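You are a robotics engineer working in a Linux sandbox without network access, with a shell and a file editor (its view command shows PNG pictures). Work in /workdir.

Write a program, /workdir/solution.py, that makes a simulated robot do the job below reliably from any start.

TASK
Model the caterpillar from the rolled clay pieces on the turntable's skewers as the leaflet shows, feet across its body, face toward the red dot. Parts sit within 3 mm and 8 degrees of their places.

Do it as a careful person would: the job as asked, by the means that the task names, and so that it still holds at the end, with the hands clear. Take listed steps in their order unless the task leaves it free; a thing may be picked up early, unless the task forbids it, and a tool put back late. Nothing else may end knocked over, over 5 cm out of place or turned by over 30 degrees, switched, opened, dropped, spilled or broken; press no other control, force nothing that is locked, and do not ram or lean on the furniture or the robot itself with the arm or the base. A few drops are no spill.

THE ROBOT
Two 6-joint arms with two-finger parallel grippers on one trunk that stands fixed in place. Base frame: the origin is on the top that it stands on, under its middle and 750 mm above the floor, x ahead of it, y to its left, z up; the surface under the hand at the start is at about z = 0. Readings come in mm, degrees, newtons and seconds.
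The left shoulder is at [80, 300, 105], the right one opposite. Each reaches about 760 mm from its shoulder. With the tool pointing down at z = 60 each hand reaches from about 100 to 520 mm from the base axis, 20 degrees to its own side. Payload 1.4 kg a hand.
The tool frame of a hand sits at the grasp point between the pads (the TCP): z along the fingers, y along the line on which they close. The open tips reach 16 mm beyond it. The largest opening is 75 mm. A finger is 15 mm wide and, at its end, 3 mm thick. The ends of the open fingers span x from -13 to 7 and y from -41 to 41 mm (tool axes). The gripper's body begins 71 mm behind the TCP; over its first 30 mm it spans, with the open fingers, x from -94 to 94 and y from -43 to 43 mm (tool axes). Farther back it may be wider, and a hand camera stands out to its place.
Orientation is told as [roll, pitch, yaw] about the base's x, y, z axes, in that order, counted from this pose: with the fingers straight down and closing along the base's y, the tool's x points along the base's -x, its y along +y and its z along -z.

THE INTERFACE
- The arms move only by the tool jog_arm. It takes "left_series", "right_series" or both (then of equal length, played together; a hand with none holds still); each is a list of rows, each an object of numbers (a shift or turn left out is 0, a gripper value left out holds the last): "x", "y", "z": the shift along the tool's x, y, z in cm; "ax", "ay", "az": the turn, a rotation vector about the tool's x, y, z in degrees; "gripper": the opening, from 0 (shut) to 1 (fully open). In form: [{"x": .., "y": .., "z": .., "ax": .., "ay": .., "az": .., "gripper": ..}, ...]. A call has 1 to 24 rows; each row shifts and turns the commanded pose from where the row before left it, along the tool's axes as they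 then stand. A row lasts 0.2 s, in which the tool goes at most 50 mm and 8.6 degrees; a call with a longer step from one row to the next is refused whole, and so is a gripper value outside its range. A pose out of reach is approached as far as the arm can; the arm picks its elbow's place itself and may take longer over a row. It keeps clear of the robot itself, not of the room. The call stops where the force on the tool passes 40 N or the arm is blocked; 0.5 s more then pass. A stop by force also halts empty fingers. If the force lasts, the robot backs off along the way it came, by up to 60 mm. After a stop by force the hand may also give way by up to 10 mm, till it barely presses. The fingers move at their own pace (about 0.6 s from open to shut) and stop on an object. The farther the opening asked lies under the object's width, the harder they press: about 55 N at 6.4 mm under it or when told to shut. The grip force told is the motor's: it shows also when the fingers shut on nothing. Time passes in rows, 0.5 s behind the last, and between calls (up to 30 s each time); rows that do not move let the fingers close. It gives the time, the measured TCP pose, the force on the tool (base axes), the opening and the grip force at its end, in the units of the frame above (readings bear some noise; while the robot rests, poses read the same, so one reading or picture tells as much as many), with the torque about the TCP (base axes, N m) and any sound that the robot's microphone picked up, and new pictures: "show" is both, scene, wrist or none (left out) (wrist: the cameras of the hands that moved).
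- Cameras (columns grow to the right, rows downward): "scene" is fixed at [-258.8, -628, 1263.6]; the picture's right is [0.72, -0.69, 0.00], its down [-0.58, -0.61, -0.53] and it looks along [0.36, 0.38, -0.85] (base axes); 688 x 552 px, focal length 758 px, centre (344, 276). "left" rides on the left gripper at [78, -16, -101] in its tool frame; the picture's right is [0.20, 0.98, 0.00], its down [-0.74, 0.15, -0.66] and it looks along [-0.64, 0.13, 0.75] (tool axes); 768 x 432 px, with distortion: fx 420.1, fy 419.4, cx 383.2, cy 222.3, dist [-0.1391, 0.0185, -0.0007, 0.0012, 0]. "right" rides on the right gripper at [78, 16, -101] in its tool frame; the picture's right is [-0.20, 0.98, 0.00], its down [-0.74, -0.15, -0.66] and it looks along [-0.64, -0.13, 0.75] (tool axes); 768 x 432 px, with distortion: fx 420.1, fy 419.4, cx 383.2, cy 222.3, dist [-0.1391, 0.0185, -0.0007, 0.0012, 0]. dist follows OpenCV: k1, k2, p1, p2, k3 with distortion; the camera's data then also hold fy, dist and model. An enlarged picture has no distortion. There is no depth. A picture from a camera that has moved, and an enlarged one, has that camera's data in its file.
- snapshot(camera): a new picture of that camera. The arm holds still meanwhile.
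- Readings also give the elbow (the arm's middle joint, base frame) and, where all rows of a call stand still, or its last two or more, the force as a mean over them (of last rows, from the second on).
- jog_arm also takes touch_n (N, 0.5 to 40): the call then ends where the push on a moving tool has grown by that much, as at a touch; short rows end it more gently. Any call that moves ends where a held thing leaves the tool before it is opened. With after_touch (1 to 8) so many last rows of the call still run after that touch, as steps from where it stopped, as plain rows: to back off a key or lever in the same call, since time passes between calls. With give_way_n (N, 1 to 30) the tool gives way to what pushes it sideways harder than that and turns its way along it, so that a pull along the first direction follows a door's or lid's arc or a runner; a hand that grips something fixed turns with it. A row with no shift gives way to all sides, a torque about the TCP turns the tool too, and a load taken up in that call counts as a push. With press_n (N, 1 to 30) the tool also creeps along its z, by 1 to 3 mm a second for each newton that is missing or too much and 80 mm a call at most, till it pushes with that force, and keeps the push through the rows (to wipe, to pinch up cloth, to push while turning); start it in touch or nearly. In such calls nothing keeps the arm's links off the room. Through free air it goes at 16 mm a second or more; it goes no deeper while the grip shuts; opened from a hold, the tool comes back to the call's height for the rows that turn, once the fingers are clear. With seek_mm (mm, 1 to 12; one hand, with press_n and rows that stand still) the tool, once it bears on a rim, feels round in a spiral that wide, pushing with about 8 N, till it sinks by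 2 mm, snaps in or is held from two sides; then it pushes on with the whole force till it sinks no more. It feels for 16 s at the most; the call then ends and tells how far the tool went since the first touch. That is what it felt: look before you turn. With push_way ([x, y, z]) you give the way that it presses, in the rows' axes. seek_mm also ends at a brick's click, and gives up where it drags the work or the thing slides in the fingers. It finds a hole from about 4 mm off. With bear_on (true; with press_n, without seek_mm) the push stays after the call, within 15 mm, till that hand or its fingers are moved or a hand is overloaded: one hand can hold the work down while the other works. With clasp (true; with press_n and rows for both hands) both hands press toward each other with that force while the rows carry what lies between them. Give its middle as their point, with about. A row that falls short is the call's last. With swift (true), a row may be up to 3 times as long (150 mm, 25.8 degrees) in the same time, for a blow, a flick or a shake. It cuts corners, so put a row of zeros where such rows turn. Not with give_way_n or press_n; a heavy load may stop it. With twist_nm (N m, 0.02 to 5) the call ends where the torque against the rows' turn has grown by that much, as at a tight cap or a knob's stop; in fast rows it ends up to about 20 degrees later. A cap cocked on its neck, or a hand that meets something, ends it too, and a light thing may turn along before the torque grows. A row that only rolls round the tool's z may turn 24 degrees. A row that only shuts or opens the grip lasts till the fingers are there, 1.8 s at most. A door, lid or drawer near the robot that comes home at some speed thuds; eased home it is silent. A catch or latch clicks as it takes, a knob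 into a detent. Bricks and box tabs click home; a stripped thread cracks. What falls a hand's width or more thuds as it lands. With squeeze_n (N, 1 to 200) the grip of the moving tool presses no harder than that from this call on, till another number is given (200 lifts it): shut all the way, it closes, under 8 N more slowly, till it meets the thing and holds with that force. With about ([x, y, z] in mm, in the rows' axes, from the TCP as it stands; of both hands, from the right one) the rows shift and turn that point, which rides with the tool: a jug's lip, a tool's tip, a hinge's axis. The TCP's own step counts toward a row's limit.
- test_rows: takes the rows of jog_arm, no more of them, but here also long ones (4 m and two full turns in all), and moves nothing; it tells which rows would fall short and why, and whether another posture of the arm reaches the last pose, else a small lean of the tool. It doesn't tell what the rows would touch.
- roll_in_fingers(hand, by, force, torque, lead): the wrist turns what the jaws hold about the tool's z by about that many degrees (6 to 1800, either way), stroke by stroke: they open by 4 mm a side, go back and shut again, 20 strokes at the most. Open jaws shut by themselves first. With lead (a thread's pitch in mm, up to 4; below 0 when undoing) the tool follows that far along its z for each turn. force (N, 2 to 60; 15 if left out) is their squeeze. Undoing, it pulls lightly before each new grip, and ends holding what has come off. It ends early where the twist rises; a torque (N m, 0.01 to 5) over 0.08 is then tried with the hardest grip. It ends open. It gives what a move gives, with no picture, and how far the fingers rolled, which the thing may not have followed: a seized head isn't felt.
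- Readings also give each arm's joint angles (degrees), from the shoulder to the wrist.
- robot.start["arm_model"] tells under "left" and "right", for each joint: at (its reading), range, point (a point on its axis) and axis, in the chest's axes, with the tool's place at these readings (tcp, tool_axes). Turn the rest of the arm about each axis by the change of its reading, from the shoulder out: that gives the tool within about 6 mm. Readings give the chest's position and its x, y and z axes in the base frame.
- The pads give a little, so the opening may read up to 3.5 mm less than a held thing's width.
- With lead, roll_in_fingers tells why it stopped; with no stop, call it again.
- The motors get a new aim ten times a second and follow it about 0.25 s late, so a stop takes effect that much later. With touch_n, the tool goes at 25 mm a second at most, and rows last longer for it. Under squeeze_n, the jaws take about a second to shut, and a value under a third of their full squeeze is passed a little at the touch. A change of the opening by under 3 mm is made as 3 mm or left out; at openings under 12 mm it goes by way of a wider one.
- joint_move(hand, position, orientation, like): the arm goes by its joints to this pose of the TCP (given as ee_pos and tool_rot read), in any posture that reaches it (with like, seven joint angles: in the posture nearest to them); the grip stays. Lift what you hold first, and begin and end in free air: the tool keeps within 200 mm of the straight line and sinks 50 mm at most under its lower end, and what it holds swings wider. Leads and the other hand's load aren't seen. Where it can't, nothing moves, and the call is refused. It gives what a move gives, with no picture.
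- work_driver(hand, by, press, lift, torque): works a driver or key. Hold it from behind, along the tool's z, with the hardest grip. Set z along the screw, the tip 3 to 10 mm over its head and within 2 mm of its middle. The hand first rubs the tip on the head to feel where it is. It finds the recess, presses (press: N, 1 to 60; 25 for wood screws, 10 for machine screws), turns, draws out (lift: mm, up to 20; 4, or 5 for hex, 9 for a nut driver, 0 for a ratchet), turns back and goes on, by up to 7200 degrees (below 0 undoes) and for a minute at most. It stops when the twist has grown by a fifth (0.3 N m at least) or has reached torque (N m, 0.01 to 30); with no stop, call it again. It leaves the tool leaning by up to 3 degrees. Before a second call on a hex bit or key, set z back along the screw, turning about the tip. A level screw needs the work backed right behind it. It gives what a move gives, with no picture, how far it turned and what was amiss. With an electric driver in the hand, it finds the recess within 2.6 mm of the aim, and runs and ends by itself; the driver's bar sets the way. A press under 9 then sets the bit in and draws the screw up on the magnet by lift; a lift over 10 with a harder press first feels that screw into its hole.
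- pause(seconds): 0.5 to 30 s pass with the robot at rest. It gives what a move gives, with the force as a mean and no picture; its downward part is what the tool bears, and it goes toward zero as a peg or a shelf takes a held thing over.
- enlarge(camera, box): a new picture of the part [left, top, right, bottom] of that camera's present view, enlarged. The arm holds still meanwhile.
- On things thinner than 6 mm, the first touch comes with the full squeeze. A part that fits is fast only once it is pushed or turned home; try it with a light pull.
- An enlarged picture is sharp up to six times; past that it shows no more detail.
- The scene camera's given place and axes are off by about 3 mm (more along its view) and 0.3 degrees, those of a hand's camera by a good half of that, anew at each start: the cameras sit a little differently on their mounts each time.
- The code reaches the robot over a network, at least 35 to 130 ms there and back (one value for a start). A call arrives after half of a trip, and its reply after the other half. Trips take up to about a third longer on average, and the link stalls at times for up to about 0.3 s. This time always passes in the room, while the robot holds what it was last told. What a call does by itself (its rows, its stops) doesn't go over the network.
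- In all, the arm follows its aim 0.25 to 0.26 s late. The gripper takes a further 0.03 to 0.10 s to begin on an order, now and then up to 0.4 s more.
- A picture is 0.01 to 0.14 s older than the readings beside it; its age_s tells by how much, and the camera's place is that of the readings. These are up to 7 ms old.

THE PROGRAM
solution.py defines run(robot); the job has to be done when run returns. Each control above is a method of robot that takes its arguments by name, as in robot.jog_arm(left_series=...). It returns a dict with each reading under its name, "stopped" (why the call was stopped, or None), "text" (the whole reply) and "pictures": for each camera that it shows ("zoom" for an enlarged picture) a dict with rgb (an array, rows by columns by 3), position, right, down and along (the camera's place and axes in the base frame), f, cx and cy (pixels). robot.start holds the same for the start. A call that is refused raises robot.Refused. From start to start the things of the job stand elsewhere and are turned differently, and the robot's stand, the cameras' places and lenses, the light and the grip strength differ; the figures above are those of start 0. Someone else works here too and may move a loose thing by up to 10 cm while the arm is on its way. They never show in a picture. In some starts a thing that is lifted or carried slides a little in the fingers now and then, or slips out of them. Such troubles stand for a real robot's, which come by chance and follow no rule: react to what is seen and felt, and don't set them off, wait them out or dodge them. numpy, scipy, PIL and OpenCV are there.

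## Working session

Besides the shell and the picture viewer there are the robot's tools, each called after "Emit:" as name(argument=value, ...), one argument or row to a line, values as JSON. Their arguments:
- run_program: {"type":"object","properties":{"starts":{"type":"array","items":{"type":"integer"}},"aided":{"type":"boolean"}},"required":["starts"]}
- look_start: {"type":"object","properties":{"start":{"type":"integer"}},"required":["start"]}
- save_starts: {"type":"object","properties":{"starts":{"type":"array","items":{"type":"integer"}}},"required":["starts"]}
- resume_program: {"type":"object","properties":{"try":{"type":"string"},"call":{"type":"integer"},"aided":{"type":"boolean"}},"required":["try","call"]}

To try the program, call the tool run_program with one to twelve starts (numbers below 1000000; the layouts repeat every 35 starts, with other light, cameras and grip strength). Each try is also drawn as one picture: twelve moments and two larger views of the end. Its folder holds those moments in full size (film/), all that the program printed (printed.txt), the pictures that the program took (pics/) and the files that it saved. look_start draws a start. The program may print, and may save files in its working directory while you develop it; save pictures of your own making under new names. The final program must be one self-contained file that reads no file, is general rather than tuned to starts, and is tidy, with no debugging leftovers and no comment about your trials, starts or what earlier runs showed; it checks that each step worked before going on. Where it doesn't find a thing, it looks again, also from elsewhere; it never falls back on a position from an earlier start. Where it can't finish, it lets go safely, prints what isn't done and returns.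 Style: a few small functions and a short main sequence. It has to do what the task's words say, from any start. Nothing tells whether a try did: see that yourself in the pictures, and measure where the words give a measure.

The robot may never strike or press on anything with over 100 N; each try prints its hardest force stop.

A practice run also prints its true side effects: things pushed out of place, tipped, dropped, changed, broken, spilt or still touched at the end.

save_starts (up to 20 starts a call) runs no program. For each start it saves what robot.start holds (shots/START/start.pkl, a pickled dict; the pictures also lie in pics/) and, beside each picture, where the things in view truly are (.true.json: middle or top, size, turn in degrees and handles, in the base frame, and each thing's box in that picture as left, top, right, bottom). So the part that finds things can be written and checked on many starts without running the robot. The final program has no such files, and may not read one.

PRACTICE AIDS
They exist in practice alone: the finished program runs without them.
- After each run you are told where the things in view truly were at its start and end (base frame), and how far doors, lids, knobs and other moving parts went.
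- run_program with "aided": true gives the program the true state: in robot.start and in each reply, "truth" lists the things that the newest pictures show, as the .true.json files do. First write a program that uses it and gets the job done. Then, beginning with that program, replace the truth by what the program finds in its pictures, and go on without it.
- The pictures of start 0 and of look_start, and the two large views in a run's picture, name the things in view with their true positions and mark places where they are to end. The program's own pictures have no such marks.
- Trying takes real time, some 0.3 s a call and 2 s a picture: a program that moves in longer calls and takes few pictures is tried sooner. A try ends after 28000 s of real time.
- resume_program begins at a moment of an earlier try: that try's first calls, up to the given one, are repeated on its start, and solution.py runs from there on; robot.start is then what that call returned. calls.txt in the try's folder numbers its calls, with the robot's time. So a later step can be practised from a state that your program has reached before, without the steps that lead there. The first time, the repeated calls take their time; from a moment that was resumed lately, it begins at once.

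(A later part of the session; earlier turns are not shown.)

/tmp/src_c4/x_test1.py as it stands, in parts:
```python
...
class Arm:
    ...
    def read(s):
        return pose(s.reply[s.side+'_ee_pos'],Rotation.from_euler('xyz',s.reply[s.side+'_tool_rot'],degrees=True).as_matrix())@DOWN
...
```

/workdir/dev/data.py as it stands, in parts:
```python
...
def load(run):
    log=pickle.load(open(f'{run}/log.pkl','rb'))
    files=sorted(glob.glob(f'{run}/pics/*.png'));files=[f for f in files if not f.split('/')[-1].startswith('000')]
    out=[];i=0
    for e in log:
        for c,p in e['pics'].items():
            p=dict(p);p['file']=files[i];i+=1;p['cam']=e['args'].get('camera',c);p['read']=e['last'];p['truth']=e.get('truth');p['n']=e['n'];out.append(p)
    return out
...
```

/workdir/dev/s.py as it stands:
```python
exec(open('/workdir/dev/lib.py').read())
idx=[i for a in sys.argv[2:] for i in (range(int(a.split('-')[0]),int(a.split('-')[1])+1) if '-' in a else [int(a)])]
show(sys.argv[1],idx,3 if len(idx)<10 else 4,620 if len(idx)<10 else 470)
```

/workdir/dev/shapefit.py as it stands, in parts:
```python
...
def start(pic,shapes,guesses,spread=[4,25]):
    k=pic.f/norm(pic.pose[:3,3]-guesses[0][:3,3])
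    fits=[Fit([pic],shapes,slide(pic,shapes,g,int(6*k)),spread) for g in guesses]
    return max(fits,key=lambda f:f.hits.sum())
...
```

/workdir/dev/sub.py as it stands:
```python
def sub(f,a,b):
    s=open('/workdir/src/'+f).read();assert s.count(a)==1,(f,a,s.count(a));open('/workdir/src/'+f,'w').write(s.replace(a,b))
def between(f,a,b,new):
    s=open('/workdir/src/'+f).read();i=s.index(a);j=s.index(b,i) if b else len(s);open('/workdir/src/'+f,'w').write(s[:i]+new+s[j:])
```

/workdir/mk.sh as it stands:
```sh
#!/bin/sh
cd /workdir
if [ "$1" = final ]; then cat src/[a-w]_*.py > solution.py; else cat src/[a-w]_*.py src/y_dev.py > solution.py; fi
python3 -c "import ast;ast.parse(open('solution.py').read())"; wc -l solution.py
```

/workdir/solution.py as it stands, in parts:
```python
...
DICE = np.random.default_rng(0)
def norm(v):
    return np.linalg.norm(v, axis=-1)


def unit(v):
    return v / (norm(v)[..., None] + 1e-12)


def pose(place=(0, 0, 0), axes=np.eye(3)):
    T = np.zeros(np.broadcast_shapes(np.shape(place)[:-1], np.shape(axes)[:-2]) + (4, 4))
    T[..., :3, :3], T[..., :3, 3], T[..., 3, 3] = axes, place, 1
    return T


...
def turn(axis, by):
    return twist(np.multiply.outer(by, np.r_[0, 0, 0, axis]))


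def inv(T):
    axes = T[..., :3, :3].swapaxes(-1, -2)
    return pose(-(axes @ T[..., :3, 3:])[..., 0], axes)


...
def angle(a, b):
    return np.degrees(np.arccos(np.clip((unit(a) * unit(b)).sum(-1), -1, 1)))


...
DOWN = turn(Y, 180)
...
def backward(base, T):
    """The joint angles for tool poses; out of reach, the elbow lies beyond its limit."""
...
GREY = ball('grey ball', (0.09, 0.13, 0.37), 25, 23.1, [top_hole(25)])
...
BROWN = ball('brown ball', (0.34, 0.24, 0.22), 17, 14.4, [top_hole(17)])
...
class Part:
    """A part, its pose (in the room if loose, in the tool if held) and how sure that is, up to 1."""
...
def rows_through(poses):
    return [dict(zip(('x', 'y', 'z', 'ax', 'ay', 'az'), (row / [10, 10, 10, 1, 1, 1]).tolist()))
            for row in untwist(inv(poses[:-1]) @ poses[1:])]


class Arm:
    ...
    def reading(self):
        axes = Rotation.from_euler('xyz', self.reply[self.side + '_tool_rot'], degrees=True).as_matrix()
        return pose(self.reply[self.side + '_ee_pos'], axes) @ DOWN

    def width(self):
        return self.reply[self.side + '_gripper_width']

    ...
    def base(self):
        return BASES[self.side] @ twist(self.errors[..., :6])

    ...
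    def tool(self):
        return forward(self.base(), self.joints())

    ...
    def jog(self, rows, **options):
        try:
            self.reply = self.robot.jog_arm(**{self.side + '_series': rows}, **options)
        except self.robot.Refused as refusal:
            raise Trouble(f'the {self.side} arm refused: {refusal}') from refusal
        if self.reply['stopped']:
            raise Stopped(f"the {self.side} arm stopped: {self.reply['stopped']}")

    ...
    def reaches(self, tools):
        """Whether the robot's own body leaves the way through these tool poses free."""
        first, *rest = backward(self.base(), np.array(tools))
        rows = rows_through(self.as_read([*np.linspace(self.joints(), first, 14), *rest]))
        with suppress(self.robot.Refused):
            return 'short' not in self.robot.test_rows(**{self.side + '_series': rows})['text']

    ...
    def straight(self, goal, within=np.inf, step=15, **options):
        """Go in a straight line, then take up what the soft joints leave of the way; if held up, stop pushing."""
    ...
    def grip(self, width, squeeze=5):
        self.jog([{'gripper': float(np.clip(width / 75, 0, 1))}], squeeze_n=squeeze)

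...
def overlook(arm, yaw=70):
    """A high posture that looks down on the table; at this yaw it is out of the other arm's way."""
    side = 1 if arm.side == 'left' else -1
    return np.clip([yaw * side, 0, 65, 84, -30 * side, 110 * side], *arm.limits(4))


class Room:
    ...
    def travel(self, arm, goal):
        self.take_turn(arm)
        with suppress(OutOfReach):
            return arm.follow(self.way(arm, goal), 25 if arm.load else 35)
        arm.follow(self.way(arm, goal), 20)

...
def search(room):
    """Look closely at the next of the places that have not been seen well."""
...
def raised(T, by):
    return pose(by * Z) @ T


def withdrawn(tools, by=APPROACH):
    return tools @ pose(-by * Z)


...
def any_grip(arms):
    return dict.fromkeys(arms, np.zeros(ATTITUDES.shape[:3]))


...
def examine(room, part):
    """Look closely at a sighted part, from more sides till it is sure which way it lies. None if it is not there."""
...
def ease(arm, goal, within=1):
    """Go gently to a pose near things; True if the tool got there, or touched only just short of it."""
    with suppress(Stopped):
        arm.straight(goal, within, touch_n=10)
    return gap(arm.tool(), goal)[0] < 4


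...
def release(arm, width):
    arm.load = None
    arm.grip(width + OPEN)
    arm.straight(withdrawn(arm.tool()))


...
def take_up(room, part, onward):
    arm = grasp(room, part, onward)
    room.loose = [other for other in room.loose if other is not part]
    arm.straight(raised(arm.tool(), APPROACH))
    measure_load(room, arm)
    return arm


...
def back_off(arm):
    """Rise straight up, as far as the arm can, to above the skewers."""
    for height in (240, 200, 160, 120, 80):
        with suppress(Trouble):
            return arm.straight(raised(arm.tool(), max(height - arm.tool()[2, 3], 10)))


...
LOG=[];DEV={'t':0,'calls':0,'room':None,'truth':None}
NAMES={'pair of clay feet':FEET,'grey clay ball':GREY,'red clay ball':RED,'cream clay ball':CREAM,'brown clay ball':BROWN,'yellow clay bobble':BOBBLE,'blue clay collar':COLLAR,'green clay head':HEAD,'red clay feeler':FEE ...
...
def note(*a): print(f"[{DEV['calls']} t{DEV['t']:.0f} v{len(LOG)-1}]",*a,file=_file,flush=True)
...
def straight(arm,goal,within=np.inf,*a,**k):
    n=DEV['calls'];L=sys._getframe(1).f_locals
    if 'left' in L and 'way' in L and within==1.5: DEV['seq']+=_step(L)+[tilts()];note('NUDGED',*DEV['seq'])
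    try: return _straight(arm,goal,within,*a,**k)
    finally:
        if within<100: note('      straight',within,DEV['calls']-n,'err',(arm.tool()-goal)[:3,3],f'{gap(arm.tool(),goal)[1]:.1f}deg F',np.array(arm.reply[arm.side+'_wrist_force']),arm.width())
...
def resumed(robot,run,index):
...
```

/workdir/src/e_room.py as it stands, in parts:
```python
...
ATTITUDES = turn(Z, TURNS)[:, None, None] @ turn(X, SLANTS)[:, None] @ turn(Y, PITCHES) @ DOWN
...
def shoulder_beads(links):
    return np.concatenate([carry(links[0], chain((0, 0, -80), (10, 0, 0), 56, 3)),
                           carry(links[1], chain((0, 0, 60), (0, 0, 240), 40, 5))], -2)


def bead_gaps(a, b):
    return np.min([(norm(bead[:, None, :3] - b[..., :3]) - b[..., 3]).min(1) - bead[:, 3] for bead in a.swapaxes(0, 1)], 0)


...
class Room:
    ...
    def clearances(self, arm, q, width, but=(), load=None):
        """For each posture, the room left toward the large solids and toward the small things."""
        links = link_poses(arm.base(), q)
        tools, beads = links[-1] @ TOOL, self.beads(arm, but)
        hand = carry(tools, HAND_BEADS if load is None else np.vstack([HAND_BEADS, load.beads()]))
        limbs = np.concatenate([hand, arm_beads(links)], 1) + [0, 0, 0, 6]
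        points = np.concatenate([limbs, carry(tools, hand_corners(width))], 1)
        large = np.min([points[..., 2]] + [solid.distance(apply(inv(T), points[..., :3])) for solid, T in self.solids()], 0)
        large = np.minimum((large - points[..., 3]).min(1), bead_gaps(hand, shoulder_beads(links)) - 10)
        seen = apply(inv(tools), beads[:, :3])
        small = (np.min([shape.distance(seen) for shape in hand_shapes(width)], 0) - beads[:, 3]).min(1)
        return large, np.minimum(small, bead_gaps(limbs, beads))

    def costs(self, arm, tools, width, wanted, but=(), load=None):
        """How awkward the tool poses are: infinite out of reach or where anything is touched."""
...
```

```bash
cd /workdir; grep " 81[0-4]\.[0-9] s\| 89[7-9]\.[0-9] s\| 90[01]\.[0-9] s" runs/038_start53/calls.txt; grep -c balk runs/038_start53/dev.txt;  sed -n '/^\[536 /,$p' runs/038_start53/dev.txt | grep "best_grasp\|MAKESH" | cut -c1-150; python3 dev/s.py 038_start53 163 165 169 189 215
```

```text
565 811.6 s jog_arm
566 811.8 s enlarge
567 812.9 s jog_arm
568 813.9 s jog_arm
615 897.8 s jog_arm
616 897.8 s enlarge
617 898.9 s jog_arm
618 899.7 s jog_arm
619 901.1 s jog_arm
620 901.9 s jog_arm
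586
[548 t806 v168] best_grasp brown ball 26.8 left pitch -38 slant -12 34.0
[593 t888 v188] best_grasp brown ball 27.5 right pitch 3 slant 16 34.0
[688 t1037 v215] grasp_costs MAKESHIFT 18.341099661622426
[731 t1089 v215] best_grasp TROUBLE Crowded no way to take the brown ball ['best_grasp']
[810 t1210 v235] grasp_costs MAKESHIFT 17.343871067448937
[850 t1260 v235] best_grasp TROUBLE Crowded no way to take the brown ball ['best_grasp']
[939 t1402 v261] grasp_costs MAKESHIFT 18.15955654229444
[983 t1456 v261] best_grasp TROUBLE Crowded no way to take the brown ball ['best_grasp']
[1066 t1590 v282] grasp_costs MAKESHIFT 17.18680285505779
[1110 t1642 v282] best_grasp TROUBLE Crowded no way to take the brown ball ['best_grasp']
[1194 t1763 v304] grasp_costs MAKESHIFT 17.82954713219972
[1236 t1812 v304] best_grasp TROUBLE Crowded no way to take the brown ball ['best_grasp']
[1318 t1924 v323] grasp_costs MAKESHIFT 15.922076986358999
[1364 t1978 v323] best_grasp TROUBLE Crowded no way to take the brown ball ['best_grasp']
[1448 t2101 v345] grasp_costs MAKESHIFT 16.91189579080058
[1495 t2156 v345] best_grasp TROUBLE Crowded no way to take the brown ball ['best_grasp']
```

View /workdir/viz/m.png

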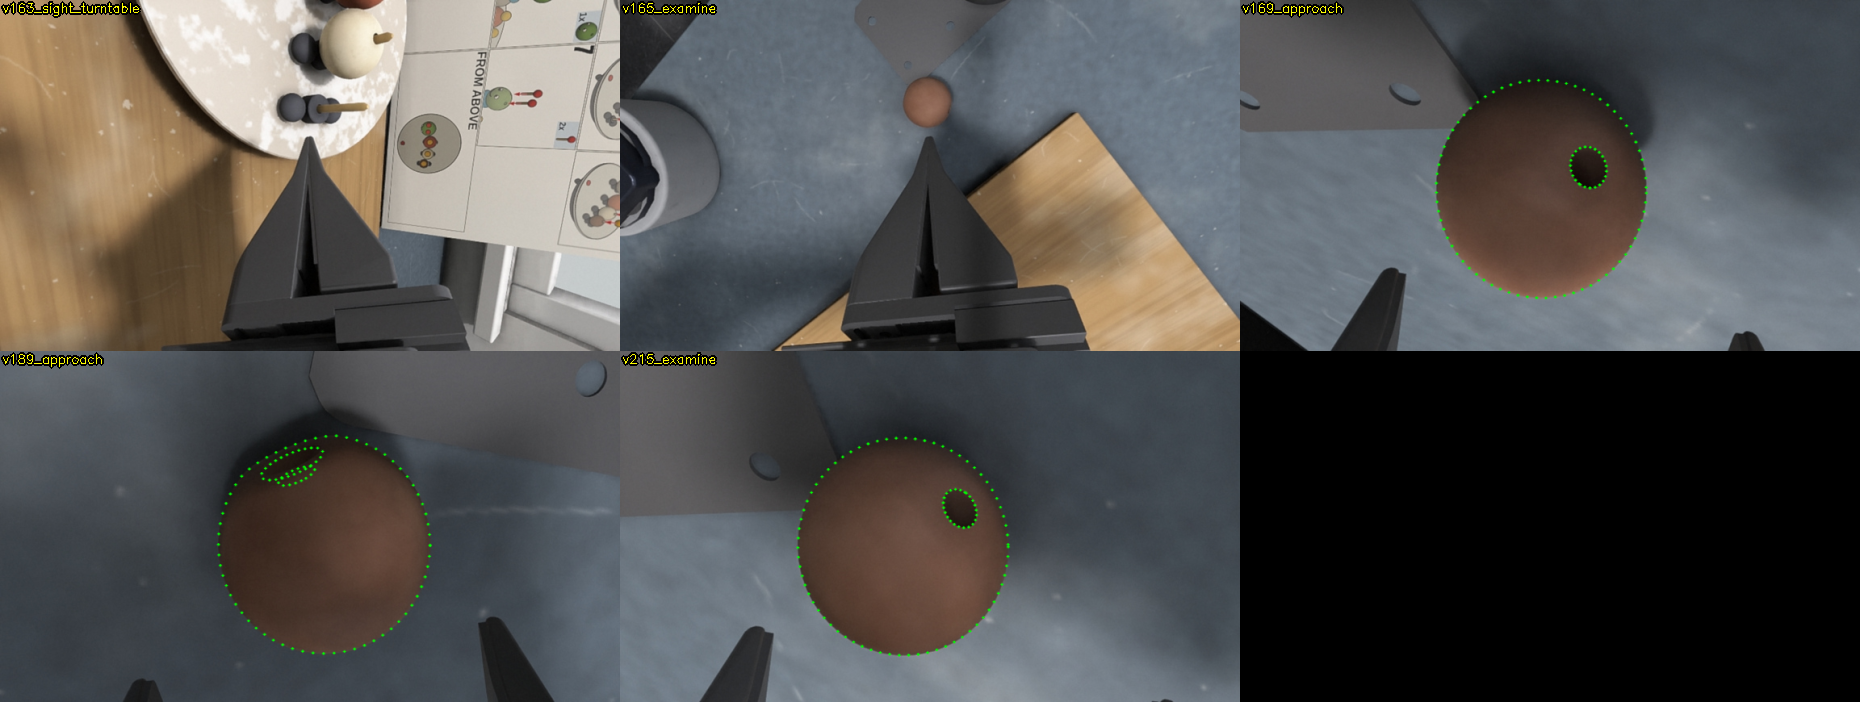

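```bash
cd /workdir; cat > /tmp/z.py <<'EOF'

def run(robot):
    room=resumed(robot,'038_start53',189);arm=room.arms[1]
    short=lambda r:" ".join(l for l in r["text"].split("\n") if "hand" in l or 'row' in l or 'angles' in l)[:400]
    print(short(robot.start),arm.tool()[:3].round(2))
    T=arm.reading()
    for d in (10,25,45):
        print(d,short(robot.test_rows(right_series=rows_through(np.array([T,withdrawn(T,-d)])))))
    print('fine',short(robot.test_rows(right_series=rows_through(np.array([withdrawn(T,-d) for d in range(0,50,5)])))))
    print('reaches',arm.reaches([arm.tool(),withdrawn(arm.tool(),-45),raised(withdrawn(arm.tool(),-45),45)]))
    r=robot.jog_arm(right_series=rows_through(np.array([withdrawn(T,-d) for d in range(0,30,5)])));print(short(r),r['right_ee_pos'],T[:3,3])
    print(robot.start['arm_model'] if 'arm_model' in robot.start else '')
EOF
./mk.sh; cat /tmp/z.py >> solution.py
```

```text
1703 solution.py
```

Emit:
resume_program(
  try="038_start53",
  call=616,
  aided=true,
)

```text
start 53: the program ran to its end; ended at 899 s after 6 calls; force stops 0; side effects: none; picture: runs/041_start53/film.png
truly, at the start (base frame, mm): modelling turntable middle [369.0, -117.0, 74.0], turned -89.0 degrees; pair of clay feet middle [194.0, 187.0, 17.0], turned -144.0 degrees; grey clay ball middle [378.0, 151.0, 34.0], turned 90.0 degrees; pair of clay feet middle [243.0, 290.0, 11.0], turned 81.0 degrees; red clay ball middle [528.0, 167.0, 22.0], turned -177.0 degrees; yellow clay bobble middle [324.0, -373.0, 19.0], turned 58.0 degrees; pair of clay feet middle [301.0, 139.0, 17.0], turned 156.0 degrees; cream clay ball middle [404.0, 250.0, 29.0], turned 91.0 degrees; yellow clay bobble middle [225.0, -376.0, 19.0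], turned -1.0 degrees; pair of clay feet middle [462.0, 262.0, 17.0], turned 18.0 degrees; brown clay ball middle [365.0, 345.0, 15.0], turned 165.0 degrees; yellow clay bobble middle [461.0, -416.0, 19.0], turned -51.0 degrees; blue clay collar middle [417.0, -509.0, 16.0], turned 124.0 degrees; green clay head middle [439.0, -334.0, 35.0], turned 48.0 degrees; red clay feeler middle [320.0, -430.0, 16.0], turned 172.0 degrees; red clay feeler middle [181.0, -478.0, 6.0], turned 131.0 degrees
truly, at the end (base frame, mm): modelling turntable middle [369.0, -117.0, 74.0], turned -89.0 degrees; pair of clay feet middle [363.0, -192.0, 53.0], turned -90.0 degrees; grey clay ball middle [363.0, -59.0, 83.0], turned 140.0 degrees; pair of clay feet middle [372.0, -154.0, 53.0], turned 88.0 degrees; red clay ball middle [374.0, -109.0, 81.0], turned 97.0 degrees; yellow clay bobble middle [324.0, -373.0, 19.0], turned 58.0 degrees; pair of clay feet middle [375.0, -110.0, 53.0], turned 91.0 degrees; cream clay ball middle [371.0, -153.0, 78.0], turned 27.0 degrees; yellow clay bobble middle [225.0, -376.0, 19.0], turned -1.0 degrees; pair of clay feet middle [364.0, -59.0, 53.0], turned -90.0 degrees; brown clay ball middle [112.0, 205.0, 17.0], turned 113.0 degrees; yellow clay bobble middle [461.0, -416.0, 19.0], turned -51.0 degrees; blue clay collar middle [417.0, -509.0, 16.0], turned 124.0 degrees; green clay head middle [439.0, -334.0, 35.0], turned 48.0 degrees; red clay feeler middle [320.0, -430.0, 16.0], turned 172.0 degrees; red clay feeler middle [181.0, -478.0, 6.0], turned 131.0 degrees
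  0.1   0.3  -1.   69. ]]
10 right hand would fall short: row 1 (row 1: the arm would meet the robot's body; short by 5.0 mm and 0.0 degrees; no clear posture reaches the last pose from here; it does with the tool turned by [5.0, 14.0, 2.0] degrees about the base axes)
25 right hand would fall short: row 1 (row 1: the arm would meet the robot's body; short by 19.0 mm and 0.0 degrees; no clear posture reaches the last pose from here)
45 right hand would fall short: row 1 (row 1: the arm would meet the robot's body; short by 39.0 mm and 0.0 degrees; no clear posture reaches the last pose from here)
fine right hand would fall short: row 2, 3, 4, 5, 6, 7, 8, 9 (row 2: the arm would meet the robot's body; short by 4.0 mm and 0.0 degrees; no clear posture reaches the last pose from here)
reaches False
left_joint angles: [-70.2, -0.2, 0.0, 64.4, 82.3, 58.0, 110.2] right_joint angles: [74.5, 52.7, 0.0, 43.6, 72.9, 75.1, 51.0] right hand out of reach, approached as far as the arm can: row 2 (row 2: the arm would meet the robot's body; short by 4.0 mm and 0.0 degrees) [119.5, 197.5, 71.1] [118.8 196.2  73.5]
{'left': {'at': [0.37, 25.17, 0.0, 75.76, 79.87, 89.75, 0.43], 'range': [[-148.0, 173.0], [-88.0, 118.0], [0.0, 0.0], [2.0, 175.0], [-88.0, 88.0], [2.0, 178.0], [-118.0, 118.0]], 'point': [[60.0, 300.0, -40.9], [80.0, 299.8, 0.0], [80.0, 299.8, 0.0], [192.3, 299.1, 239.0], [444.2, 297.5, 251.4], [482.7, 297.3, 176.9], [442.7, 297.4, 142.2]], 'axis': [[0.0, 0.0, -1.0], [0.0064, 1.0, 0.0], [0.0, 0.0, 0.0], [0.0064, 1.0, 0.0], [0.0064, 1.0, 0.0], [0.9999, -0.0064, -0.014], [0.014, 0.0043, 0.9999]], 'slides': [False, False, False, False, False, False, False], 'tcp': [396.8, 296.8, 11.8], 'tool_axes': [[-0.9999, -0.0011, 0.014], [-0.0011, 1.0, -0.0043], [-0.014, -0.0043, -0.9999]]},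 'right': {'at': [0.34, 25.89, 0.0, 73.64, 81.88, 89.77, 0.42], 'range': [[-148.0, 173.0], [-88.0, 118.0], [0.0, 0.0], [2.0, 175.0], [-88.0, 88.0], [2.0, 178.0], [-118.0, 118.0]], 'point': [[60.0, -300.0, -40.9], [80.0, -299.9, 0.0], [80.0, -299.9, 0.0], [195.3, -299.2, 237.5], [446.8, -297.7, 256.1], [484.5, -297.5, 181.2], [444.1, -297.6, 146.9]], 'axis': [[0.0, 0.0, 1.0], [-0.0059, 1.0, 0.0], [0.0, 0.0, 0.0], [-0.0059, 1.0, 0.0], [-0.0059, 1.0, 0.0], [-0.9997, -0.0059, 0.0246], [-0.0246, 0.004, -0.9997]], 'slides': [False, False, False, False, False, False, False], 'tcp': [396.9, -297.0, 17.0], 'tool_axes': [[-0.9997, 0.0014, 0.0247], [0.0015, 1.0, 0.0039], [-0.0246, 0.004, -0.9997]]}}
```

```bash
cd /workdir; cat > /tmp/z.py <<'EOF'

import re
def run(robot):
    room=resumed(robot,'038_start53',189);arm=room.arms[1]
    arm.straight(raised(arm.tool(),100));room.travel(arm,backward(arm.base(),pose([200,120,150],arm.tool()[:3,:3])))
    out=open('map.txt','w')
    def depth(x,y,R,g=None):
        T=[arm.reading(),pose([200,120,150],R),pose([x,y,150],R),pose([x,y,10],R)]
        rows=rows_through(np.array(T))
        if g is not None: rows[0]['gripper']=g
        t=robot.test_rows(right_series=rows)['text']
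        if 'short' not in t: return '  .'
        m=re.search(r'\(row (\d+): (.*?); short by ([\d.]+)',t)
        if m[1]!='3': return '  ^'
        return f"{float(m[3])+10:3.0f}" if 'body' in m[2] else '  r'
    for w,g,yaw in ((44,None,60),(44,0,60),(0,None,60),(44,None,-30),(44,None,150)):
        arm.grip(w);R=(turn(Z,yaw)@DOWN)[:3,:3]
        print('width',w,'row gripper',g,'yaw',yaw,file=out)
        for x in range(190,59,-15):
            print(f'{x:4d}',*[depth(x,y,R,g) for y in range(255,140,-15)],file=out,flush=True)
EOF
./mk.sh; cat /tmp/z.py >> solution.py
```

```text
1703 solution.py
```

Emit:
resume_program(
  try="038_start53",
  call=616,
)

```text
start 53: the program crashed; ended at 898 s after 0 calls; force stops 0; side effects: none; picture: runs/042_start53/film.png
truly, at the start (base frame, mm): modelling turntable middle [369.0, -117.0, 74.0], turned -89.0 degrees; pair of clay feet middle [194.0, 187.0, 17.0], turned -144.0 degrees; grey clay ball middle [378.0, 151.0, 34.0], turned 90.0 degrees; pair of clay feet middle [243.0, 290.0, 11.0], turned 81.0 degrees; red clay ball middle [528.0, 167.0, 22.0], turned -177.0 degrees; yellow clay bobble middle [324.0, -373.0, 19.0], turned 58.0 degrees; pair of clay feet middle [301.0, 139.0, 17.0], turned 156.0 degrees; cream clay ball middle [404.0, 250.0, 29.0], turned 91.0 degrees; yellow clay bobble middle [225.0, -376.0, 19.0], turned -1.0 degrees; pair of clay feet middle [462.0, 262.0, 17.0], turned 18.0 degrees; brown clay ball middle [365.0, 345.0, 15.0], turned 165.0 degrees; yellow clay bobble middle [461.0, -416.0, 19.0], turned -51.0 degrees; blue clay collar middle [417.0, -509.0, 16.0], turned 124.0 degrees; green clay head middle [439.0, -334.0, 35.0], turned 48.0 degrees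; red clay feeler middle [320.0, -430.0, 16.0], turned 172.0 degrees; red clay feeler middle [181.0, -478.0, 6.0], turned 131.0 degrees
truly, at the end (base frame, mm): modelling turntable middle [369.0, -117.0, 74.0], turned -89.0 degrees; pair of clay feet middle [363.0, -192.0, 53.0], turned -90.0 degrees; grey clay ball middle [363.0, -59.0, 83.0], turned 140.0 degrees; pair of clay feet middle [372.0, -154.0, 53.0], turned 88.0 degrees; red clay ball middle [374.0, -109.0, 81.0], turned 97.0 degrees; yellow clay bobble middle [324.0, -373.0, 19.0], turned 58.0 degrees; pair of clay feet middle [375.0, -110.0, 53.0], turned 91.0 degrees; cream clay ball middle [371.0, -153.0, 78.0], turned 27.0 degrees; yellow clay bobble middle [225.0, -376.0, 19.0], turned -1.0 degrees; pair of clay feet middle [364.0, -59.0, 53.0], turned -90.0 degrees; brown clay ball middle [112.0, 205.0, 17.0], turned 113.0 degrees; yellow clay bobble middle [461.0, -416.0, 19.0], turned -51.0 degrees; blue clay collar middle [417.0, -509.0, 16.0], turned 124.0 degrees; green clay head middle [439.0, -334.0, 35.0], turned 48.0 degrees; red clay feeler middle [320.0, -430.0, 16.0], turned 172.0 degrees; red clay feeler middle [181.0, -478.0, 6.0], turned 131.0 degrees
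Traceback (most recent call last):
  File "solution.py", line 1708, in run
    arm.straight(raised(arm.tool(),100));room.travel(arm,backward(arm.base(),pose([200,120,150],arm.tool()[:3,:3])))
    ~~~~~~~~~~~~^^^^^^^^^^^^^^^^^^^^^^^^
  File "solution.py", line 1647, in straight
    try: return _straight(arm,goal,within,*a,**k)
                ~~~~~~~~~^^^^^^^^^^^^^^^^^^^^^^^^
  File "solution.py", line 591, in straight
    raise OutOfReach(f'the {self.side} arm cannot reach there')
<run_path>.OutOfReach: the right arm cannot reach there
```

```bash
cd /workdir; cat runs/042*/map.txt
```

```text
cat: 'runs/042*/map.txt': No such file or directory
```

```bash
cd /workdir; cat > /tmp/z.py <<'EOF'

import re
def run(robot):
    room=resumed(robot,'038_start53',189);arm=room.arms[1]
    A=lambda yaw:(turn(Z,80)@turn(Y,-25)@turn(Z,yaw)@DOWN)[:3,:3]
    out=open('map.txt','w')
    room.travel(arm,backward(arm.base(),pose([180,120,120],A(0))))
    def depth(x,y,R,g=None):
        T=[arm.reading(),pose([180,120,120],R),pose([x,y,120],R),pose([x,y,10],R)]
        rows=rows_through(np.array(T))
        if g is not None: rows[0]['gripper']=g
        t=robot.test_rows(right_series=rows)['text']
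        if 'short' not in t: return '  .'
        m=re.search(r'\(row (\d+): (.*?); short by ([\d.]+)',t)
        if not m: return '  ?'
        if m[1]!='3': return '  ^' if 'body' in m[2] else '  R'
        return f"{float(m[3])+10:3.0f}" if 'body' in m[2] else '  r'
    for w,g,yaw in ((44,None,0),(44,0,0),(0,None,0),(44,None,-80),(44,None,80)):
        arm.grip(w);R=A(yaw)
        print('width',w,'row gripper',g,'yaw',yaw,file=out)
        for x in range(180,49,-15):
            print(f'{x:4d}',*[depth(x,y,R,g) for y in range(240,140,-15)],file=out,flush=True)
EOF
./mk.sh; cat /tmp/z.py >> solution.py
```

```text
1703 solution.py
```

Emit:
resume_program(
  try="038_start53",
  call=616,
)

```text
start 53: the program ran to its end; ended at 936 s after 321 calls; force stops 0; side effects: none; picture: runs/043_start53/film.png
truly, at the start (base frame, mm): modelling turntable middle [369.0, -117.0, 74.0], turned -89.0 degrees; pair of clay feet middle [194.0, 187.0, 17.0], turned -144.0 degrees; grey clay ball middle [378.0, 151.0, 34.0], turned 90.0 degrees; pair of clay feet middle [243.0, 290.0, 11.0], turned 81.0 degrees; red clay ball middle [528.0, 167.0, 22.0], turned -177.0 degrees; yellow clay bobble middle [324.0, -373.0, 19.0], turned 58.0 degrees; pair of clay feet middle [301.0, 139.0, 17.0], turned 156.0 degrees; cream clay ball middle [404.0, 250.0, 29.0], turned 91.0 degrees; yellow clay bobble middle [225.0, -376.0, 19.0], turned -1.0 degrees; pair of clay feet middle [462.0, 262.0, 17.0], turned 18.0 degrees; brown clay ball middle [365.0, 345.0, 15.0], turned 165.0 degrees; yellow clay bobble middle [461.0, -416.0, 19.0], turned -51.0 degrees; blue clay collar middle [417.0, -509.0, 16.0], turned 124.0 degrees; green clay head middle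 [439.0, -334.0, 35.0], turned 48.0 degrees; red clay feeler middle [320.0, -430.0, 16.0], turned 172.0 degrees; red clay feeler middle [181.0, -478.0, 6.0], turned 131.0 degrees
truly, at the end (base frame, mm): modelling turntable middle [369.0, -117.0, 74.0], turned -89.0 degrees; pair of clay feet middle [363.0, -192.0, 53.0], turned -90.0 degrees; grey clay ball middle [363.0, -59.0, 83.0], turned 140.0 degrees; pair of clay feet middle [372.0, -154.0, 53.0], turned 88.0 degrees; red clay ball middle [374.0, -109.0, 81.0], turned 97.0 degrees; yellow clay bobble middle [324.0, -373.0, 19.0], turned 58.0 degrees; pair of clay feet middle [375.0, -110.0, 53.0], turned 91.0 degrees; cream clay ball middle [371.0, -153.0, 78.0], turned 27.0 degrees; yellow clay bobble middle [225.0, -376.0, 19.0], turned -1.0 degrees; pair of clay feet middle [364.0, -59.0, 53.0], turned -90.0 degrees; brown clay ball middle [112.0, 205.0, 17.0], turned 113.0 degrees; yellow clay bobble middle [461.0, -416.0, 19.0], turned -51.0 degrees; blue clay collar middle [417.0, -509.0, 16.0], turned 124.0 degrees; green clay head middle [439.0, -334.0, 35.0], turned 48.0 degrees; red clay feeler middle [320.0, -430.0, 16.0], turned 172.0 degrees; red clay feeler middle [181.0, -478.0, 6.0], turned 131.0 degrees
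```

```bash
cd /workdir; cat runs/043*/map.txt
```

```text
width 44 row gripper None yaw 0
 180   R   R   .   .   .   .   .
 165   R   .   .   .   .   .   .
 150   R   r   .   .   .   .   .
 135   R  42  28   .   .   .   .
 120   R   R  76  70  34   .   .
 105   R   R  76  76  72  30   .
  90   R   R  79  77  74  43   .
  75   R   R  77  77  74  45  40
  60   R   R  77  77  73  33  50
width 44 row gripper 0 yaw 0
 180   R   R   .   .   .   .   .
 165   R   .   .   .   .   .   .
 150   R   r   .   .   .   .   .
 135   R  43  30  13   .   .   .
 120   R   R  76  70  34   .   .
 105   R   R  76  76  72  31   .
  90   R   R  79  77  74  43   .
  75   R   R  77  77  74  45  37
  60   R   R  77  77  73  34  50
width 0 row gripper None yaw 0
 180   R   R   .   .   .   .   .
 165   R   .   .   .   .   .   .
 150   R   .   .   .   .   .   .
 135   R   .   .   .   .   .   .
 120   R   R   .   .   .   .   .
 105   R   R  57  34  18   .   .
  90   R   R  76  74  48  19   .
  75   R   R   R  76  71  31  40
  60   R   R   R  76  73  36  50
width 44 row gripper None yaw -80
 180   .   .   .   .   .   .   .
 165   .   .   .   .   .   .   .
 150   .   .   .   .   .   .   .
 135   .   .   .   .   .   .   .
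 120   .   .   .   .   .   .   .
 105   r  81  62  62  60   .   .
  90   r  82  82  62  64  62   .
  75   r  82  82  62  64  64   .
  60  81  81  82  62  62  64   .
width 44 row gripper None yaw 80
 180   r  23  18   .   .   .   .
 165   r  29  21   .   .   .   .
 150   R  46  25   .   .   .   .
 135   R   r  40  21  15   .   .
 120   R  71  59  38  32  18   .
 105   r  82  79  54  47  33   .
  90   r  82  82  62  62  51   .
  75   r  82  82  79  64  62   .
  60  81  81  82  62  64  62   .
```

```bash
cd /workdir
grep "put_on feet DONE" runs/037_start104/dev.txt | tail -1;  grep "inspect feet" runs/037_start104/dev.txt | tail -1; grep -m2 "examine grey" runs/037_start104/dev.txt | cut -c1-150; grep " 3[5-9][0-9]\.[0-9] s enl" runs/037_start104/calls.txt | tr '\n' ';'
```

```text
[256 t375 v78] put_on feet DONE cpu 66 rss 377
[409 t560 v118] inspect feet True [-0.1  1.3 -0.5 -0.3  0.6  0.3] 
[265 t388 v84]    examine grey ball q1.00 m1 at [168.2 -90.7  23.4] tilt 0 moved [-1.8 -0.7  0.3] 2.6 true [171.0, -86.0, 24.0] 0 -85.0
239 350.1 s enlarge;242 358.0 s enlarge;243 358.5 s enlarge;247 361.3 s enlarge;256 368.4 s enlarge;264 378.8 s enlarge;265 379.1 s enlarge;267 381.1 s enlarge;268 381.4 s enlarge;270 387.9 s enlarge;271 388.3 s enlarge;275 393.5 s enlarge;
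```

```bash
cd /workdir; cat > /tmp/z_drop.py <<'EOF'

def run(robot):
    room=resumed(robot,'037_start104',84);room.doubted=[]
    spot=np.array([345,-10,0.]);lost=set()
    def where(kind):
        for cam in ('scene','right','left'):
            T=[t for t in robot.snapshot(camera=cam)['truth'] if NAMES.get(t['name']) is kind]
            if T: return T[0]
    for h,v in [(15,10),(100,10),(15,25),(100,25),(45,10),(45,25),(15,10),(100,10),(100,25)]:
        for kind in (GREY,BROWN):
            if kind in lost: continue
            try:
                part=examine(room,[p for p in room.loose if p.kind is kind][0])
                arm=take_up(room,part,any_grip(room.arms[1:] if part.pose[1,3]<120 else room.arms))
                R=(turn(Z,60 if arm.side=='right' else -60)@turn(Y,DICE.uniform(-35,0))@DOWN)
                T=R@arm.load.pose;tilt=angle(T[:3,2],Z)
                way=unit(np.array([DICE.uniform(-1,1),DICE.uniform(-.2,1),0]))
                end=pose(spot+(10+h+kind.radius)*Z-T[:3,3])@R;start=pose(-3*v*way)@end
                room.travel(arm,backward(arm.base(),raised(start,40)));arm.straight(start,2)
                T0=arm.reading();rows=rows_through(np.array([pose(i*v*way+2*(i>4)*(i-4)*Z)@T0 for i in range(8)]))
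                rows[3]['gripper']=1;arm.load=None
                with suppress(Stopped): arm.jog(rows)
                arm.straight(raised(arm.tool(),70));room.travel(arm,overlook(arm,0));robot.pause(seconds=3)
                t=where(kind)
                if not t: note('RESULT',kind.name,h,v,'lost');lost.add(kind);continue
                d=np.array(t['centre'])-spot-[4,4,0]
                note('RESULT',kind.name,'h',h,'v',5*v,f"tilt {tilt:.0f} -> {t['tilt']} along {d@way:.0f} side {np.cross(Z,way)@d:.0f} at",t['centre'])
                if t['centre'][2]<0: lost.add(kind);continue
                room.loose=[p for p in room.loose if p.kind is not kind]+[Part(kind,pose(np.array(t['centre'])-[3,4,0]),0.9)]
                other=[p for p in room.loose if p.kind is kind][0]
                if norm(other.pose[:2,3]-spot[:2])<110:
                    arm=take_up(room,examine(room,other),any_grip(room.arms[1:]))
                    T=turn(Z,60)@DOWN;home=np.array([230,-70,0] if kind is GREY else [460,-70,0])
                    T=pose(home+(11+kind.radius)*Z-(T@arm.load.pose)[:3,3])@T
                    room.travel(arm,backward(arm.base(),raised(T,45)));ease(arm,T);room.loose.append(Part(kind,pose(home+(10+kind.radius)*Z),.9));release(arm,arm.width())
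            except Exception as e: note('RESULT',kind.name,repr(e));lost.add(kind);back_off(room.busy)
    pickle.dump(LOG,open('log.pkl','wb'))
EOF
./mk.sh; cat /tmp/z_drop.py >> solution.py
```

```text
1703 solution.py
```

Emit:
resume_program(
  try="037_start104",
  call=271,
  aided=true,
)

```text
start 104: the program ran to its end; ended at 543 s after 92 calls; force stops 0; side effects: none; picture: runs/044_start104/film.png
truly, at the start (base frame, mm): modelling turntable middle [376.0, -256.0, 74.0], turned -90.0 degrees; pair of clay feet middle [347.0, 43.0, 17.0], turned -167.0 degrees; grey clay ball middle [171.0, -86.0, 24.0], turned -85.0 degrees; pair of clay feet middle [98.0, 30.0, 7.0], turned 77.0 degrees; red clay ball middle [555.0, -9.0, 22.0], turned 135.0 degrees; yellow clay bobble middle [391.0, -650.0, 19.0], turned -167.0 degrees; pair of clay feet middle [326.0, 108.0, 17.0], turned -128.0 degrees; cream clay ball middle [489.0, 117.0, 29.0], turned -113.0 degrees; yellow clay bobble middle [271.0, -590.0, 19.0], turned -49.0 degrees; pair of clay feet middle [167.0, 56.0, 7.0], turned 4.0 degrees; brown clay ball middle [239.0, 78.0, 25.0], turned 47.0 degrees; yellow clay bobble middle [332.0, -631.0, 19.0], turned -21.0 degrees; blue clay collar middle [208.0, -560.0, 16.0], turned 68.0 degrees; green clay head middle [209.0, -439.0, 35.0], turned -98.0 degrees; red clay feeler middle [485.0, -524.0, 16.0], turned 34.0 degrees; red clay feeler middle [377.0, -628.0, 16.0], turned -110.0 degrees
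truly, at the end (base frame, mm): modelling turntable middle [376.0, -256.0, 74.0], turned -90.0 degrees; grey clay ball middle [229.0, -91.0, 35.0], turned -28.0 degrees; red clay ball middle [555.0, -9.0, 22.0], turned 135.0 degrees; pair of clay feet middle [371.0, -198.0, 53.0], turned -90.0 degrees; cream clay ball middle [489.0, 117.0, 29.0], turned -113.0 degrees; yellow clay bobble middle [271.0, -590.0, 19.0], turned -49.0 degrees; brown clay ball middle [-18.0, -142.0, 17.0], turned -59.0 degrees; blue clay collar middle [208.0, -560.0, 16.0], turned 68.0 degrees; green clay head middle [209.0, -439.0, 35.0], turned -98.0 degrees; caterpillar ware board middle [356.0, -256.0, 12.0], turned -90.0 degrees
```

```bash
cd /workdir; grep RESULT runs/044*/dev.txt | cut -c1-170
```

```text
[24 t425 v3] RESULT grey ball h 15 v 50 tilt 7 -> 0 along 18 side 4 at [334.0, 4.0, 34.0]
[63 t494 v11] RESULT brown ball h 15 v 50 tilt 48 -> 0 along 13 side -0 at [358.0, 3.0, 25.0]
[78 t531 v15] RESULT brown ball OutOfReach('the right arm falls short')
[82 t540 v17] RESULT grey ball OutOfReach('no free way for the right arm')
```

```bash
cd /workdir; python3 - <<'EOF'
exec(open('dev/sub.py').read())
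sub('e_room.py',"""        large = np.minimum((large - points[..., 3]).min(1), bead_gaps(hand, shoulder_beads(links)) - 10)
""","""        ahead = (inv(links[0]) @ links[4])[:, 0, 3] - 35  # the wrist must not pass over the arm's own base
        large = np.min([(large - points[..., 3]).min(1), bead_gaps(hand, shoulder_beads(links)) - 10, ahead], 0)
""")
EOF
python3 - <<'EOF'
s=open('/tmp/z_drop.py').read()
s=s.replace("""                R=(turn(Z,60 if arm.side=='right' else -60)@turn(Y,DICE.uniform(-35,0))@DOWN)
""","""                As=ATTITUDES[:,3:6,12:25].reshape(-1,4,4);Ts=pose(spot+(10+h+kind.radius+40)*Z)@As
                R=As[(room.costs(arm,Ts,arm.width(),20,load=arm.load)+DICE.uniform(0,1,len(As))-arm.room(backward(arm.base(),Ts)).clip(max=20)/5).argmin()]
""")
s=s.replace("""T=turn(Z,60)@DOWN;home""","""T=turn(Z,45)@turn(Y,-15)@DOWN;home""")
s=s.replace("lost.add(kind);back_off(room.busy)","break")
s=s.replace("[(15,10),(100,10),(15,25),(100,25),(45,10),(45,25),(15,10),(100,10),(100,25)]","[(100,10),(15,25),(45,10),(100,25),(45,25),(15,25),(100,10),(45,10),(100,25)]")
open('/tmp/z_drop.py','w').write(s)
EOF
./mk.sh; cat /tmp/z_drop.py >> solution.py
```

```text
1704 solution.py
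```

Emit:
resume_program(
  try="037_start104",
  call=271,
  aided=true,
)

```text
start 104: the program ran to its end; ended at 618 s after 135 calls; force stops 0; side effects: none; picture: runs/045_start104/film.png
truly, at the start (base frame, mm): modelling turntable middle [376.0, -256.0, 74.0], turned -90.0 degrees; pair of clay feet middle [347.0, 43.0, 17.0], turned -167.0 degrees; grey clay ball middle [171.0, -86.0, 24.0], turned -85.0 degrees; pair of clay feet middle [98.0, 30.0, 7.0], turned 77.0 degrees; red clay ball middle [555.0, -9.0, 22.0], turned 135.0 degrees; yellow clay bobble middle [391.0, -650.0, 19.0], turned -167.0 degrees; pair of clay feet middle [326.0, 108.0, 17.0], turned -128.0 degrees; cream clay ball middle [489.0, 117.0, 29.0], turned -113.0 degrees; yellow clay bobble middle [271.0, -590.0, 19.0], turned -49.0 degrees; pair of clay feet middle [167.0, 56.0, 7.0], turned 4.0 degrees; brown clay ball middle [239.0, 78.0, 25.0], turned 47.0 degrees; yellow clay bobble middle [332.0, -631.0, 19.0], turned -21.0 degrees; blue clay collar middle [208.0, -560.0, 16.0], turned 68.0 degrees; green clay head middle [209.0, -439.0, 35.0], turned -98.0 degrees; red clay feeler middle [485.0, -524.0, 16.0], turned 34.0 degrees; red clay feeler middle [377.0, -628.0, 16.0], turned -110.0 degrees
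truly, at the end (base frame, mm): modelling turntable middle [376.0, -256.0, 74.0], turned -90.0 degrees; pair of clay feet middle [377.0, -292.0, 53.0], turned 92.0 degrees; grey clay ball middle [361.0, -7.0, 35.0], turned 12.0 degrees; red clay ball middle [555.0, -9.0, 22.0], turned 135.0 degrees; yellow clay bobble middle [391.0, -650.0, 19.0], turned -167.0 degrees; pair of clay feet middle [371.0, -198.0, 53.0], turned -90.0 degrees; cream clay ball middle [489.0, 117.0, 29.0], turned -113.0 degrees; yellow clay bobble middle [271.0, -590.0, 19.0], turned -49.0 degrees; pair of clay feet middle [381.0, -248.0, 53.0], turned -90.0 degrees; brown clay ball middle [460.0, -69.0, 27.0], turned -30.0 degrees; yellow clay bobble middle [332.0, -631.0, 19.0], turned -21.0 degrees; blue clay collar middle [208.0, -560.0, 16.0], turned 68.0 degrees; green clay head middle [209.0, -439.0, 35.0], turned -98.0 degrees; red clay feeler middle [377.0, -628.0, 16.0], turned -110.0 degrees; caterpillar ware board middle [356.0, -256.0, 12.0], turned -90.0 degrees; caterpillar leaflet middle [620.0, -270.0, 133.0], turned -90.0 degrees
```

```bash
cd /workdir; grep RESULT runs/045*/dev.txt | cut -c1-170
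```

```text
[26 t428 v3] RESULT grey ball h 100 v 50 tilt 51 -> 57 along -8 side -2 at [349.0, -14.0, 35.0]
[77 t507 v11] RESULT brown ball h 100 v 50 tilt 17 -> 85 along 56 side 62 at [301.0, -75.0, 27.0]
[126 t618 v23] RESULT grey ball OutOfReach('the right arm cannot reach there')
[126 t618 v23] RESULT grey ball IndexError('list index out of range')
[126 t618 v23] RESULT grey ball IndexError('list index out of range')
[126 t618 v23] RESULT grey ball IndexError('list index out of range')
[126 t618 v23] RESULT grey ball IndexError('list index out of range')
[126 t618 v23] RESULT grey ball IndexError('list index out of range')
[126 t618 v23] RESULT grey ball IndexError('list index out of range')
[126 t618 v23] RESULT grey ball IndexError('list index out of range')
```

```bash
cd /workdir; cat > /tmp/z_drop.py <<'EOF'

def run(robot):
    room=resumed(robot,'037_start104',84);room.doubted=[]
    def where(kind):
        for cam in ('scene','right','left'):
            T=[t for t in robot.snapshot(camera=cam)['truth'] if NAMES.get(t['name']) is kind]
            if T: return T[0]
    for kind,spot in ((BROWN,np.array([380,-20,0.])),(GREY,np.array([290,20,0.]))):
        for h,v in [(100,10),(15,25),(45,10),(100,25),(45,25),(15,25),(100,10),(45,10),(100,25),(15,10),(45,25)]:
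            try:
                part=examine(room,[p for p in room.loose if p.kind is kind][0])
                arm=take_up(room,part,any_grip(room.arms[1:] if part.pose[1,3]<100 else room.arms))
                way=unit(np.array([DICE.uniform(-1,1),DICE.uniform(-.2,1),0]))
                As=ATTITUDES[:,3:6,12:25].reshape(-1,4,4);Ts=pose(spot+(10+h+kind.radius)*Z-(As@arm.load.pose)[:,:3,3])@As
                c=sum(room.costs(arm,pose(k*v*way)@Ts,arm.width(),5,load=arm.load) for k in (-3,0,4))+DICE.uniform(0,1,len(As))
                end=Ts[c.argmin()];start=pose(-3*v*way)@end;tilt=angle((end@arm.load.pose)[:3,2],Z)
                room.travel(arm,backward(arm.base(),start))
                T0=arm.reading();rows=rows_through(np.array([pose(min(i,4)*v*way+15*(i>3)*(i-3)*Z)@T0 for i in range(7)]))
                rows[3]['gripper']=1;arm.load=None
                with suppress(Stopped): arm.jog(rows,squeeze_n=200)
            except Exception as e:
                note('RESULT',kind.name,repr(e));arm=room.busy;arm.load=None;arm.grip(75);tilt=-1;way=X
            try: back_off(arm);room.travel(arm,overlook(arm,0))
            except Trouble as e: note('RESULT',e)
            t=where(kind)
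            if not t or t['centre'][2]<0: note('RESULT',kind.name,h,v,'lost');break
            d=np.array(t['centre'])-spot-[4,4,0]
            note('RESULT',kind.name,'h',h,'v',5*v,f"tilt {tilt:.0f} -> {t['tilt']} along {d@way:.0f} side {np.cross(Z,way)@d:.0f} at",t['centre'])
            room.loose=[p for p in room.loose if p.kind is not kind]+[Part(kind,pose(np.array(t['centre'])-[3,4,0]),0.9)]
    pickle.dump(LOG,open('log.pkl','wb'))
EOF
./mk.sh; cat /tmp/z_drop.py >> solution.py
```

```text
1704 solution.py
```

Emit:
resume_program(
  try="037_start104",
  call=271,
  aided=true,
)

```text
start 104: the program ran to its end; ended at 871 s after 271 calls; force stops 0; side effects: cp ball0 on the floor; picture: runs/046_start104/film.png
truly, at the start (base frame, mm): modelling turntable middle [376.0, -256.0, 74.0], turned -90.0 degrees; pair of clay feet middle [347.0, 43.0, 17.0], turned -167.0 degrees; grey clay ball middle [171.0, -86.0, 24.0], turned -85.0 degrees; pair of clay feet middle [98.0, 30.0, 7.0], turned 77.0 degrees; red clay ball middle [555.0, -9.0, 22.0], turned 135.0 degrees; yellow clay bobble middle [391.0, -650.0, 19.0], turned -167.0 degrees; pair of clay feet middle [326.0, 108.0, 17.0], turned -128.0 degrees; cream clay ball middle [489.0, 117.0, 29.0], turned -113.0 degrees; yellow clay bobble middle [271.0, -590.0, 19.0], turned -49.0 degrees; pair of clay feet middle [167.0, 56.0, 7.0], turned 4.0 degrees; brown clay ball middle [239.0, 78.0, 25.0], turned 47.0 degrees; yellow clay bobble middle [332.0, -631.0, 19.0], turned -21.0 degrees; blue clay collar middle [208.0, -560.0, 16.0], turned 68.0 degrees; green clay head middle [209.0, -439.0, 35.0], turned -98.0 degrees; red clay feeler middle [485.0, -524.0, 16.0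], turned 34.0 degrees; red clay feeler middle [377.0, -628.0, 16.0], turned -110.0 degrees
truly, at the end (base frame, mm): modelling turntable middle [376.0, -256.0, 74.0], turned -90.0 degrees; pair of clay feet middle [377.0, -292.0, 53.0], turned 92.0 degrees; grey clay ball middle [-274.0, 543.0, -726.0], turned 56.0 degrees; pair of clay feet middle [368.0, -330.0, 53.0], turned -89.0 degrees; red clay ball middle [555.0, -9.0, 22.0], turned 135.0 degrees; yellow clay bobble middle [391.0, -650.0, 19.0], turned -167.0 degrees; pair of clay feet middle [371.0, -198.0, 53.0], turned -90.0 degrees; cream clay ball middle [489.0, 117.0, 29.0], turned -113.0 degrees; yellow clay bobble middle [271.0, -590.0, 19.0], turned -49.0 degrees; pair of clay feet middle [381.0, -248.0, 53.0], turned -90.0 degrees; brown clay ball middle [473.0, -135.0, 26.0], turned -128.0 degrees; yellow clay bobble middle [332.0, -631.0, 19.0], turned -21.0 degrees; blue clay collar middle [208.0, -560.0, 16.0], turned 68.0 degrees; green clay head middle [209.0, -439.0, 35.0], turned -98.0 degrees; red clay feeler middle [485.0, -524.0, 16.0], turned 34.0 degrees; red clay feeler middle [377.0, -628.0, 16.0], turned -110.0 degrees
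```

```bash
cd /workdir; grep RESULT runs/046*/dev.txt | cut -c1-170
```

```text
[20 t422 v3] RESULT brown ball h 100 v 50 tilt 23 -> 0 along -1 side -7 at [380.0, -22.0, 25.0]
[40 t462 v7] RESULT brown ball h 15 v 125 tilt 46 -> 41 along 11 side -1 at [394.0, -12.0, 27.0]
[60 t496 v11] RESULT brown ball h 45 v 50 tilt 88 -> 85 along -1 side -3 at [387.0, -14.0, 27.0]
[81 t539 v17] RESULT brown ball h 100 v 125 tilt 44 -> 150 along 23 side -73 at [418.0, -85.0, 26.0]
[98 t572 v21] RESULT brown ball h 45 v 125 tilt 121 -> 128 along -37 side -36 at [430.0, 8.0, 26.0]
[115 t612 v25] RESULT brown ball h 15 v 125 tilt 40 -> 85 along 87 side 83 at [400.0, 103.0, 27.0]
[139 t668 v33] RESULT brown ball h 100 v 50 tilt 60 -> 41 along -38 side -61 at [356.0, -82.0, 27.0]
[162 t711 v37] RESULT brown ball h 45 v 50 tilt 62 -> 63 along 27 side -63 at [316.0, -7.0, 27.0]
[183 t746 v41] RESULT brown ball h 100 v 125 tilt 38 -> 85 along 60 side -53 at [396.0, 63.0, 27.0]
[204 t789 v47] RESULT brown ball h 15 v 50 tilt 34 -> 41 along -4 side -5 at [386.0, -22.0, 27.0]
[226 t832 v51] RESULT brown ball h 45 v 125 tilt 100 -> 107 along 38 side 68 at [307.0, -3.0, 27.0]
[247 t870 v55] RESULT grey ball 100 10 lost
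```

```bash
cd /workdir
cat > /tmp/q.py <<'EOF'
import pickle,numpy as np,cv2
ims=[]
for s in (46,53):
    S=pickle.load(open(f'/workdir/runs/038_start{s}/start.pkl','rb'))['pictures']['scene']
    xs,ys=np.arange(900,-300,-2),np.arange(1000,-1000,-2)
    P=np.stack([*np.meshgrid(xs,ys,indexing='ij'),np.zeros((len(xs),len(ys)))],-1)-S['position']
    u=P@S['right']/(P@S['along'])*S['f']+S['cx'];v=P@S['down']/(P@S['along'])*S['f']+S['cy']
    im=cv2.remap(S['rgb'],np.float32(u),np.float32(v),cv2.INTER_LINEAR)
    for x in range(-200,900,100): cv2.line(im,(0,(900-x)//2),(1000,(900-x)//2),(255,255,0),1);cv2.putText(im,str(x),(0,(900-x)//2),0,.4,(255,0,0))
    for y in range(-900,1000,100): cv2.line(im,((1000-y)//2,0),((1000-y)//2,600),(255,255,0),1);cv2.putText(im,str(y),((1000-y)//2,590),0,.4,(255,0,0))
    ims.append(im)
cv2.imwrite('/workdir/viz/m.png',np.vstack(ims)[:,:,::-1])
EOF
python3 /tmp/q.py
```

```text
(no output)
```

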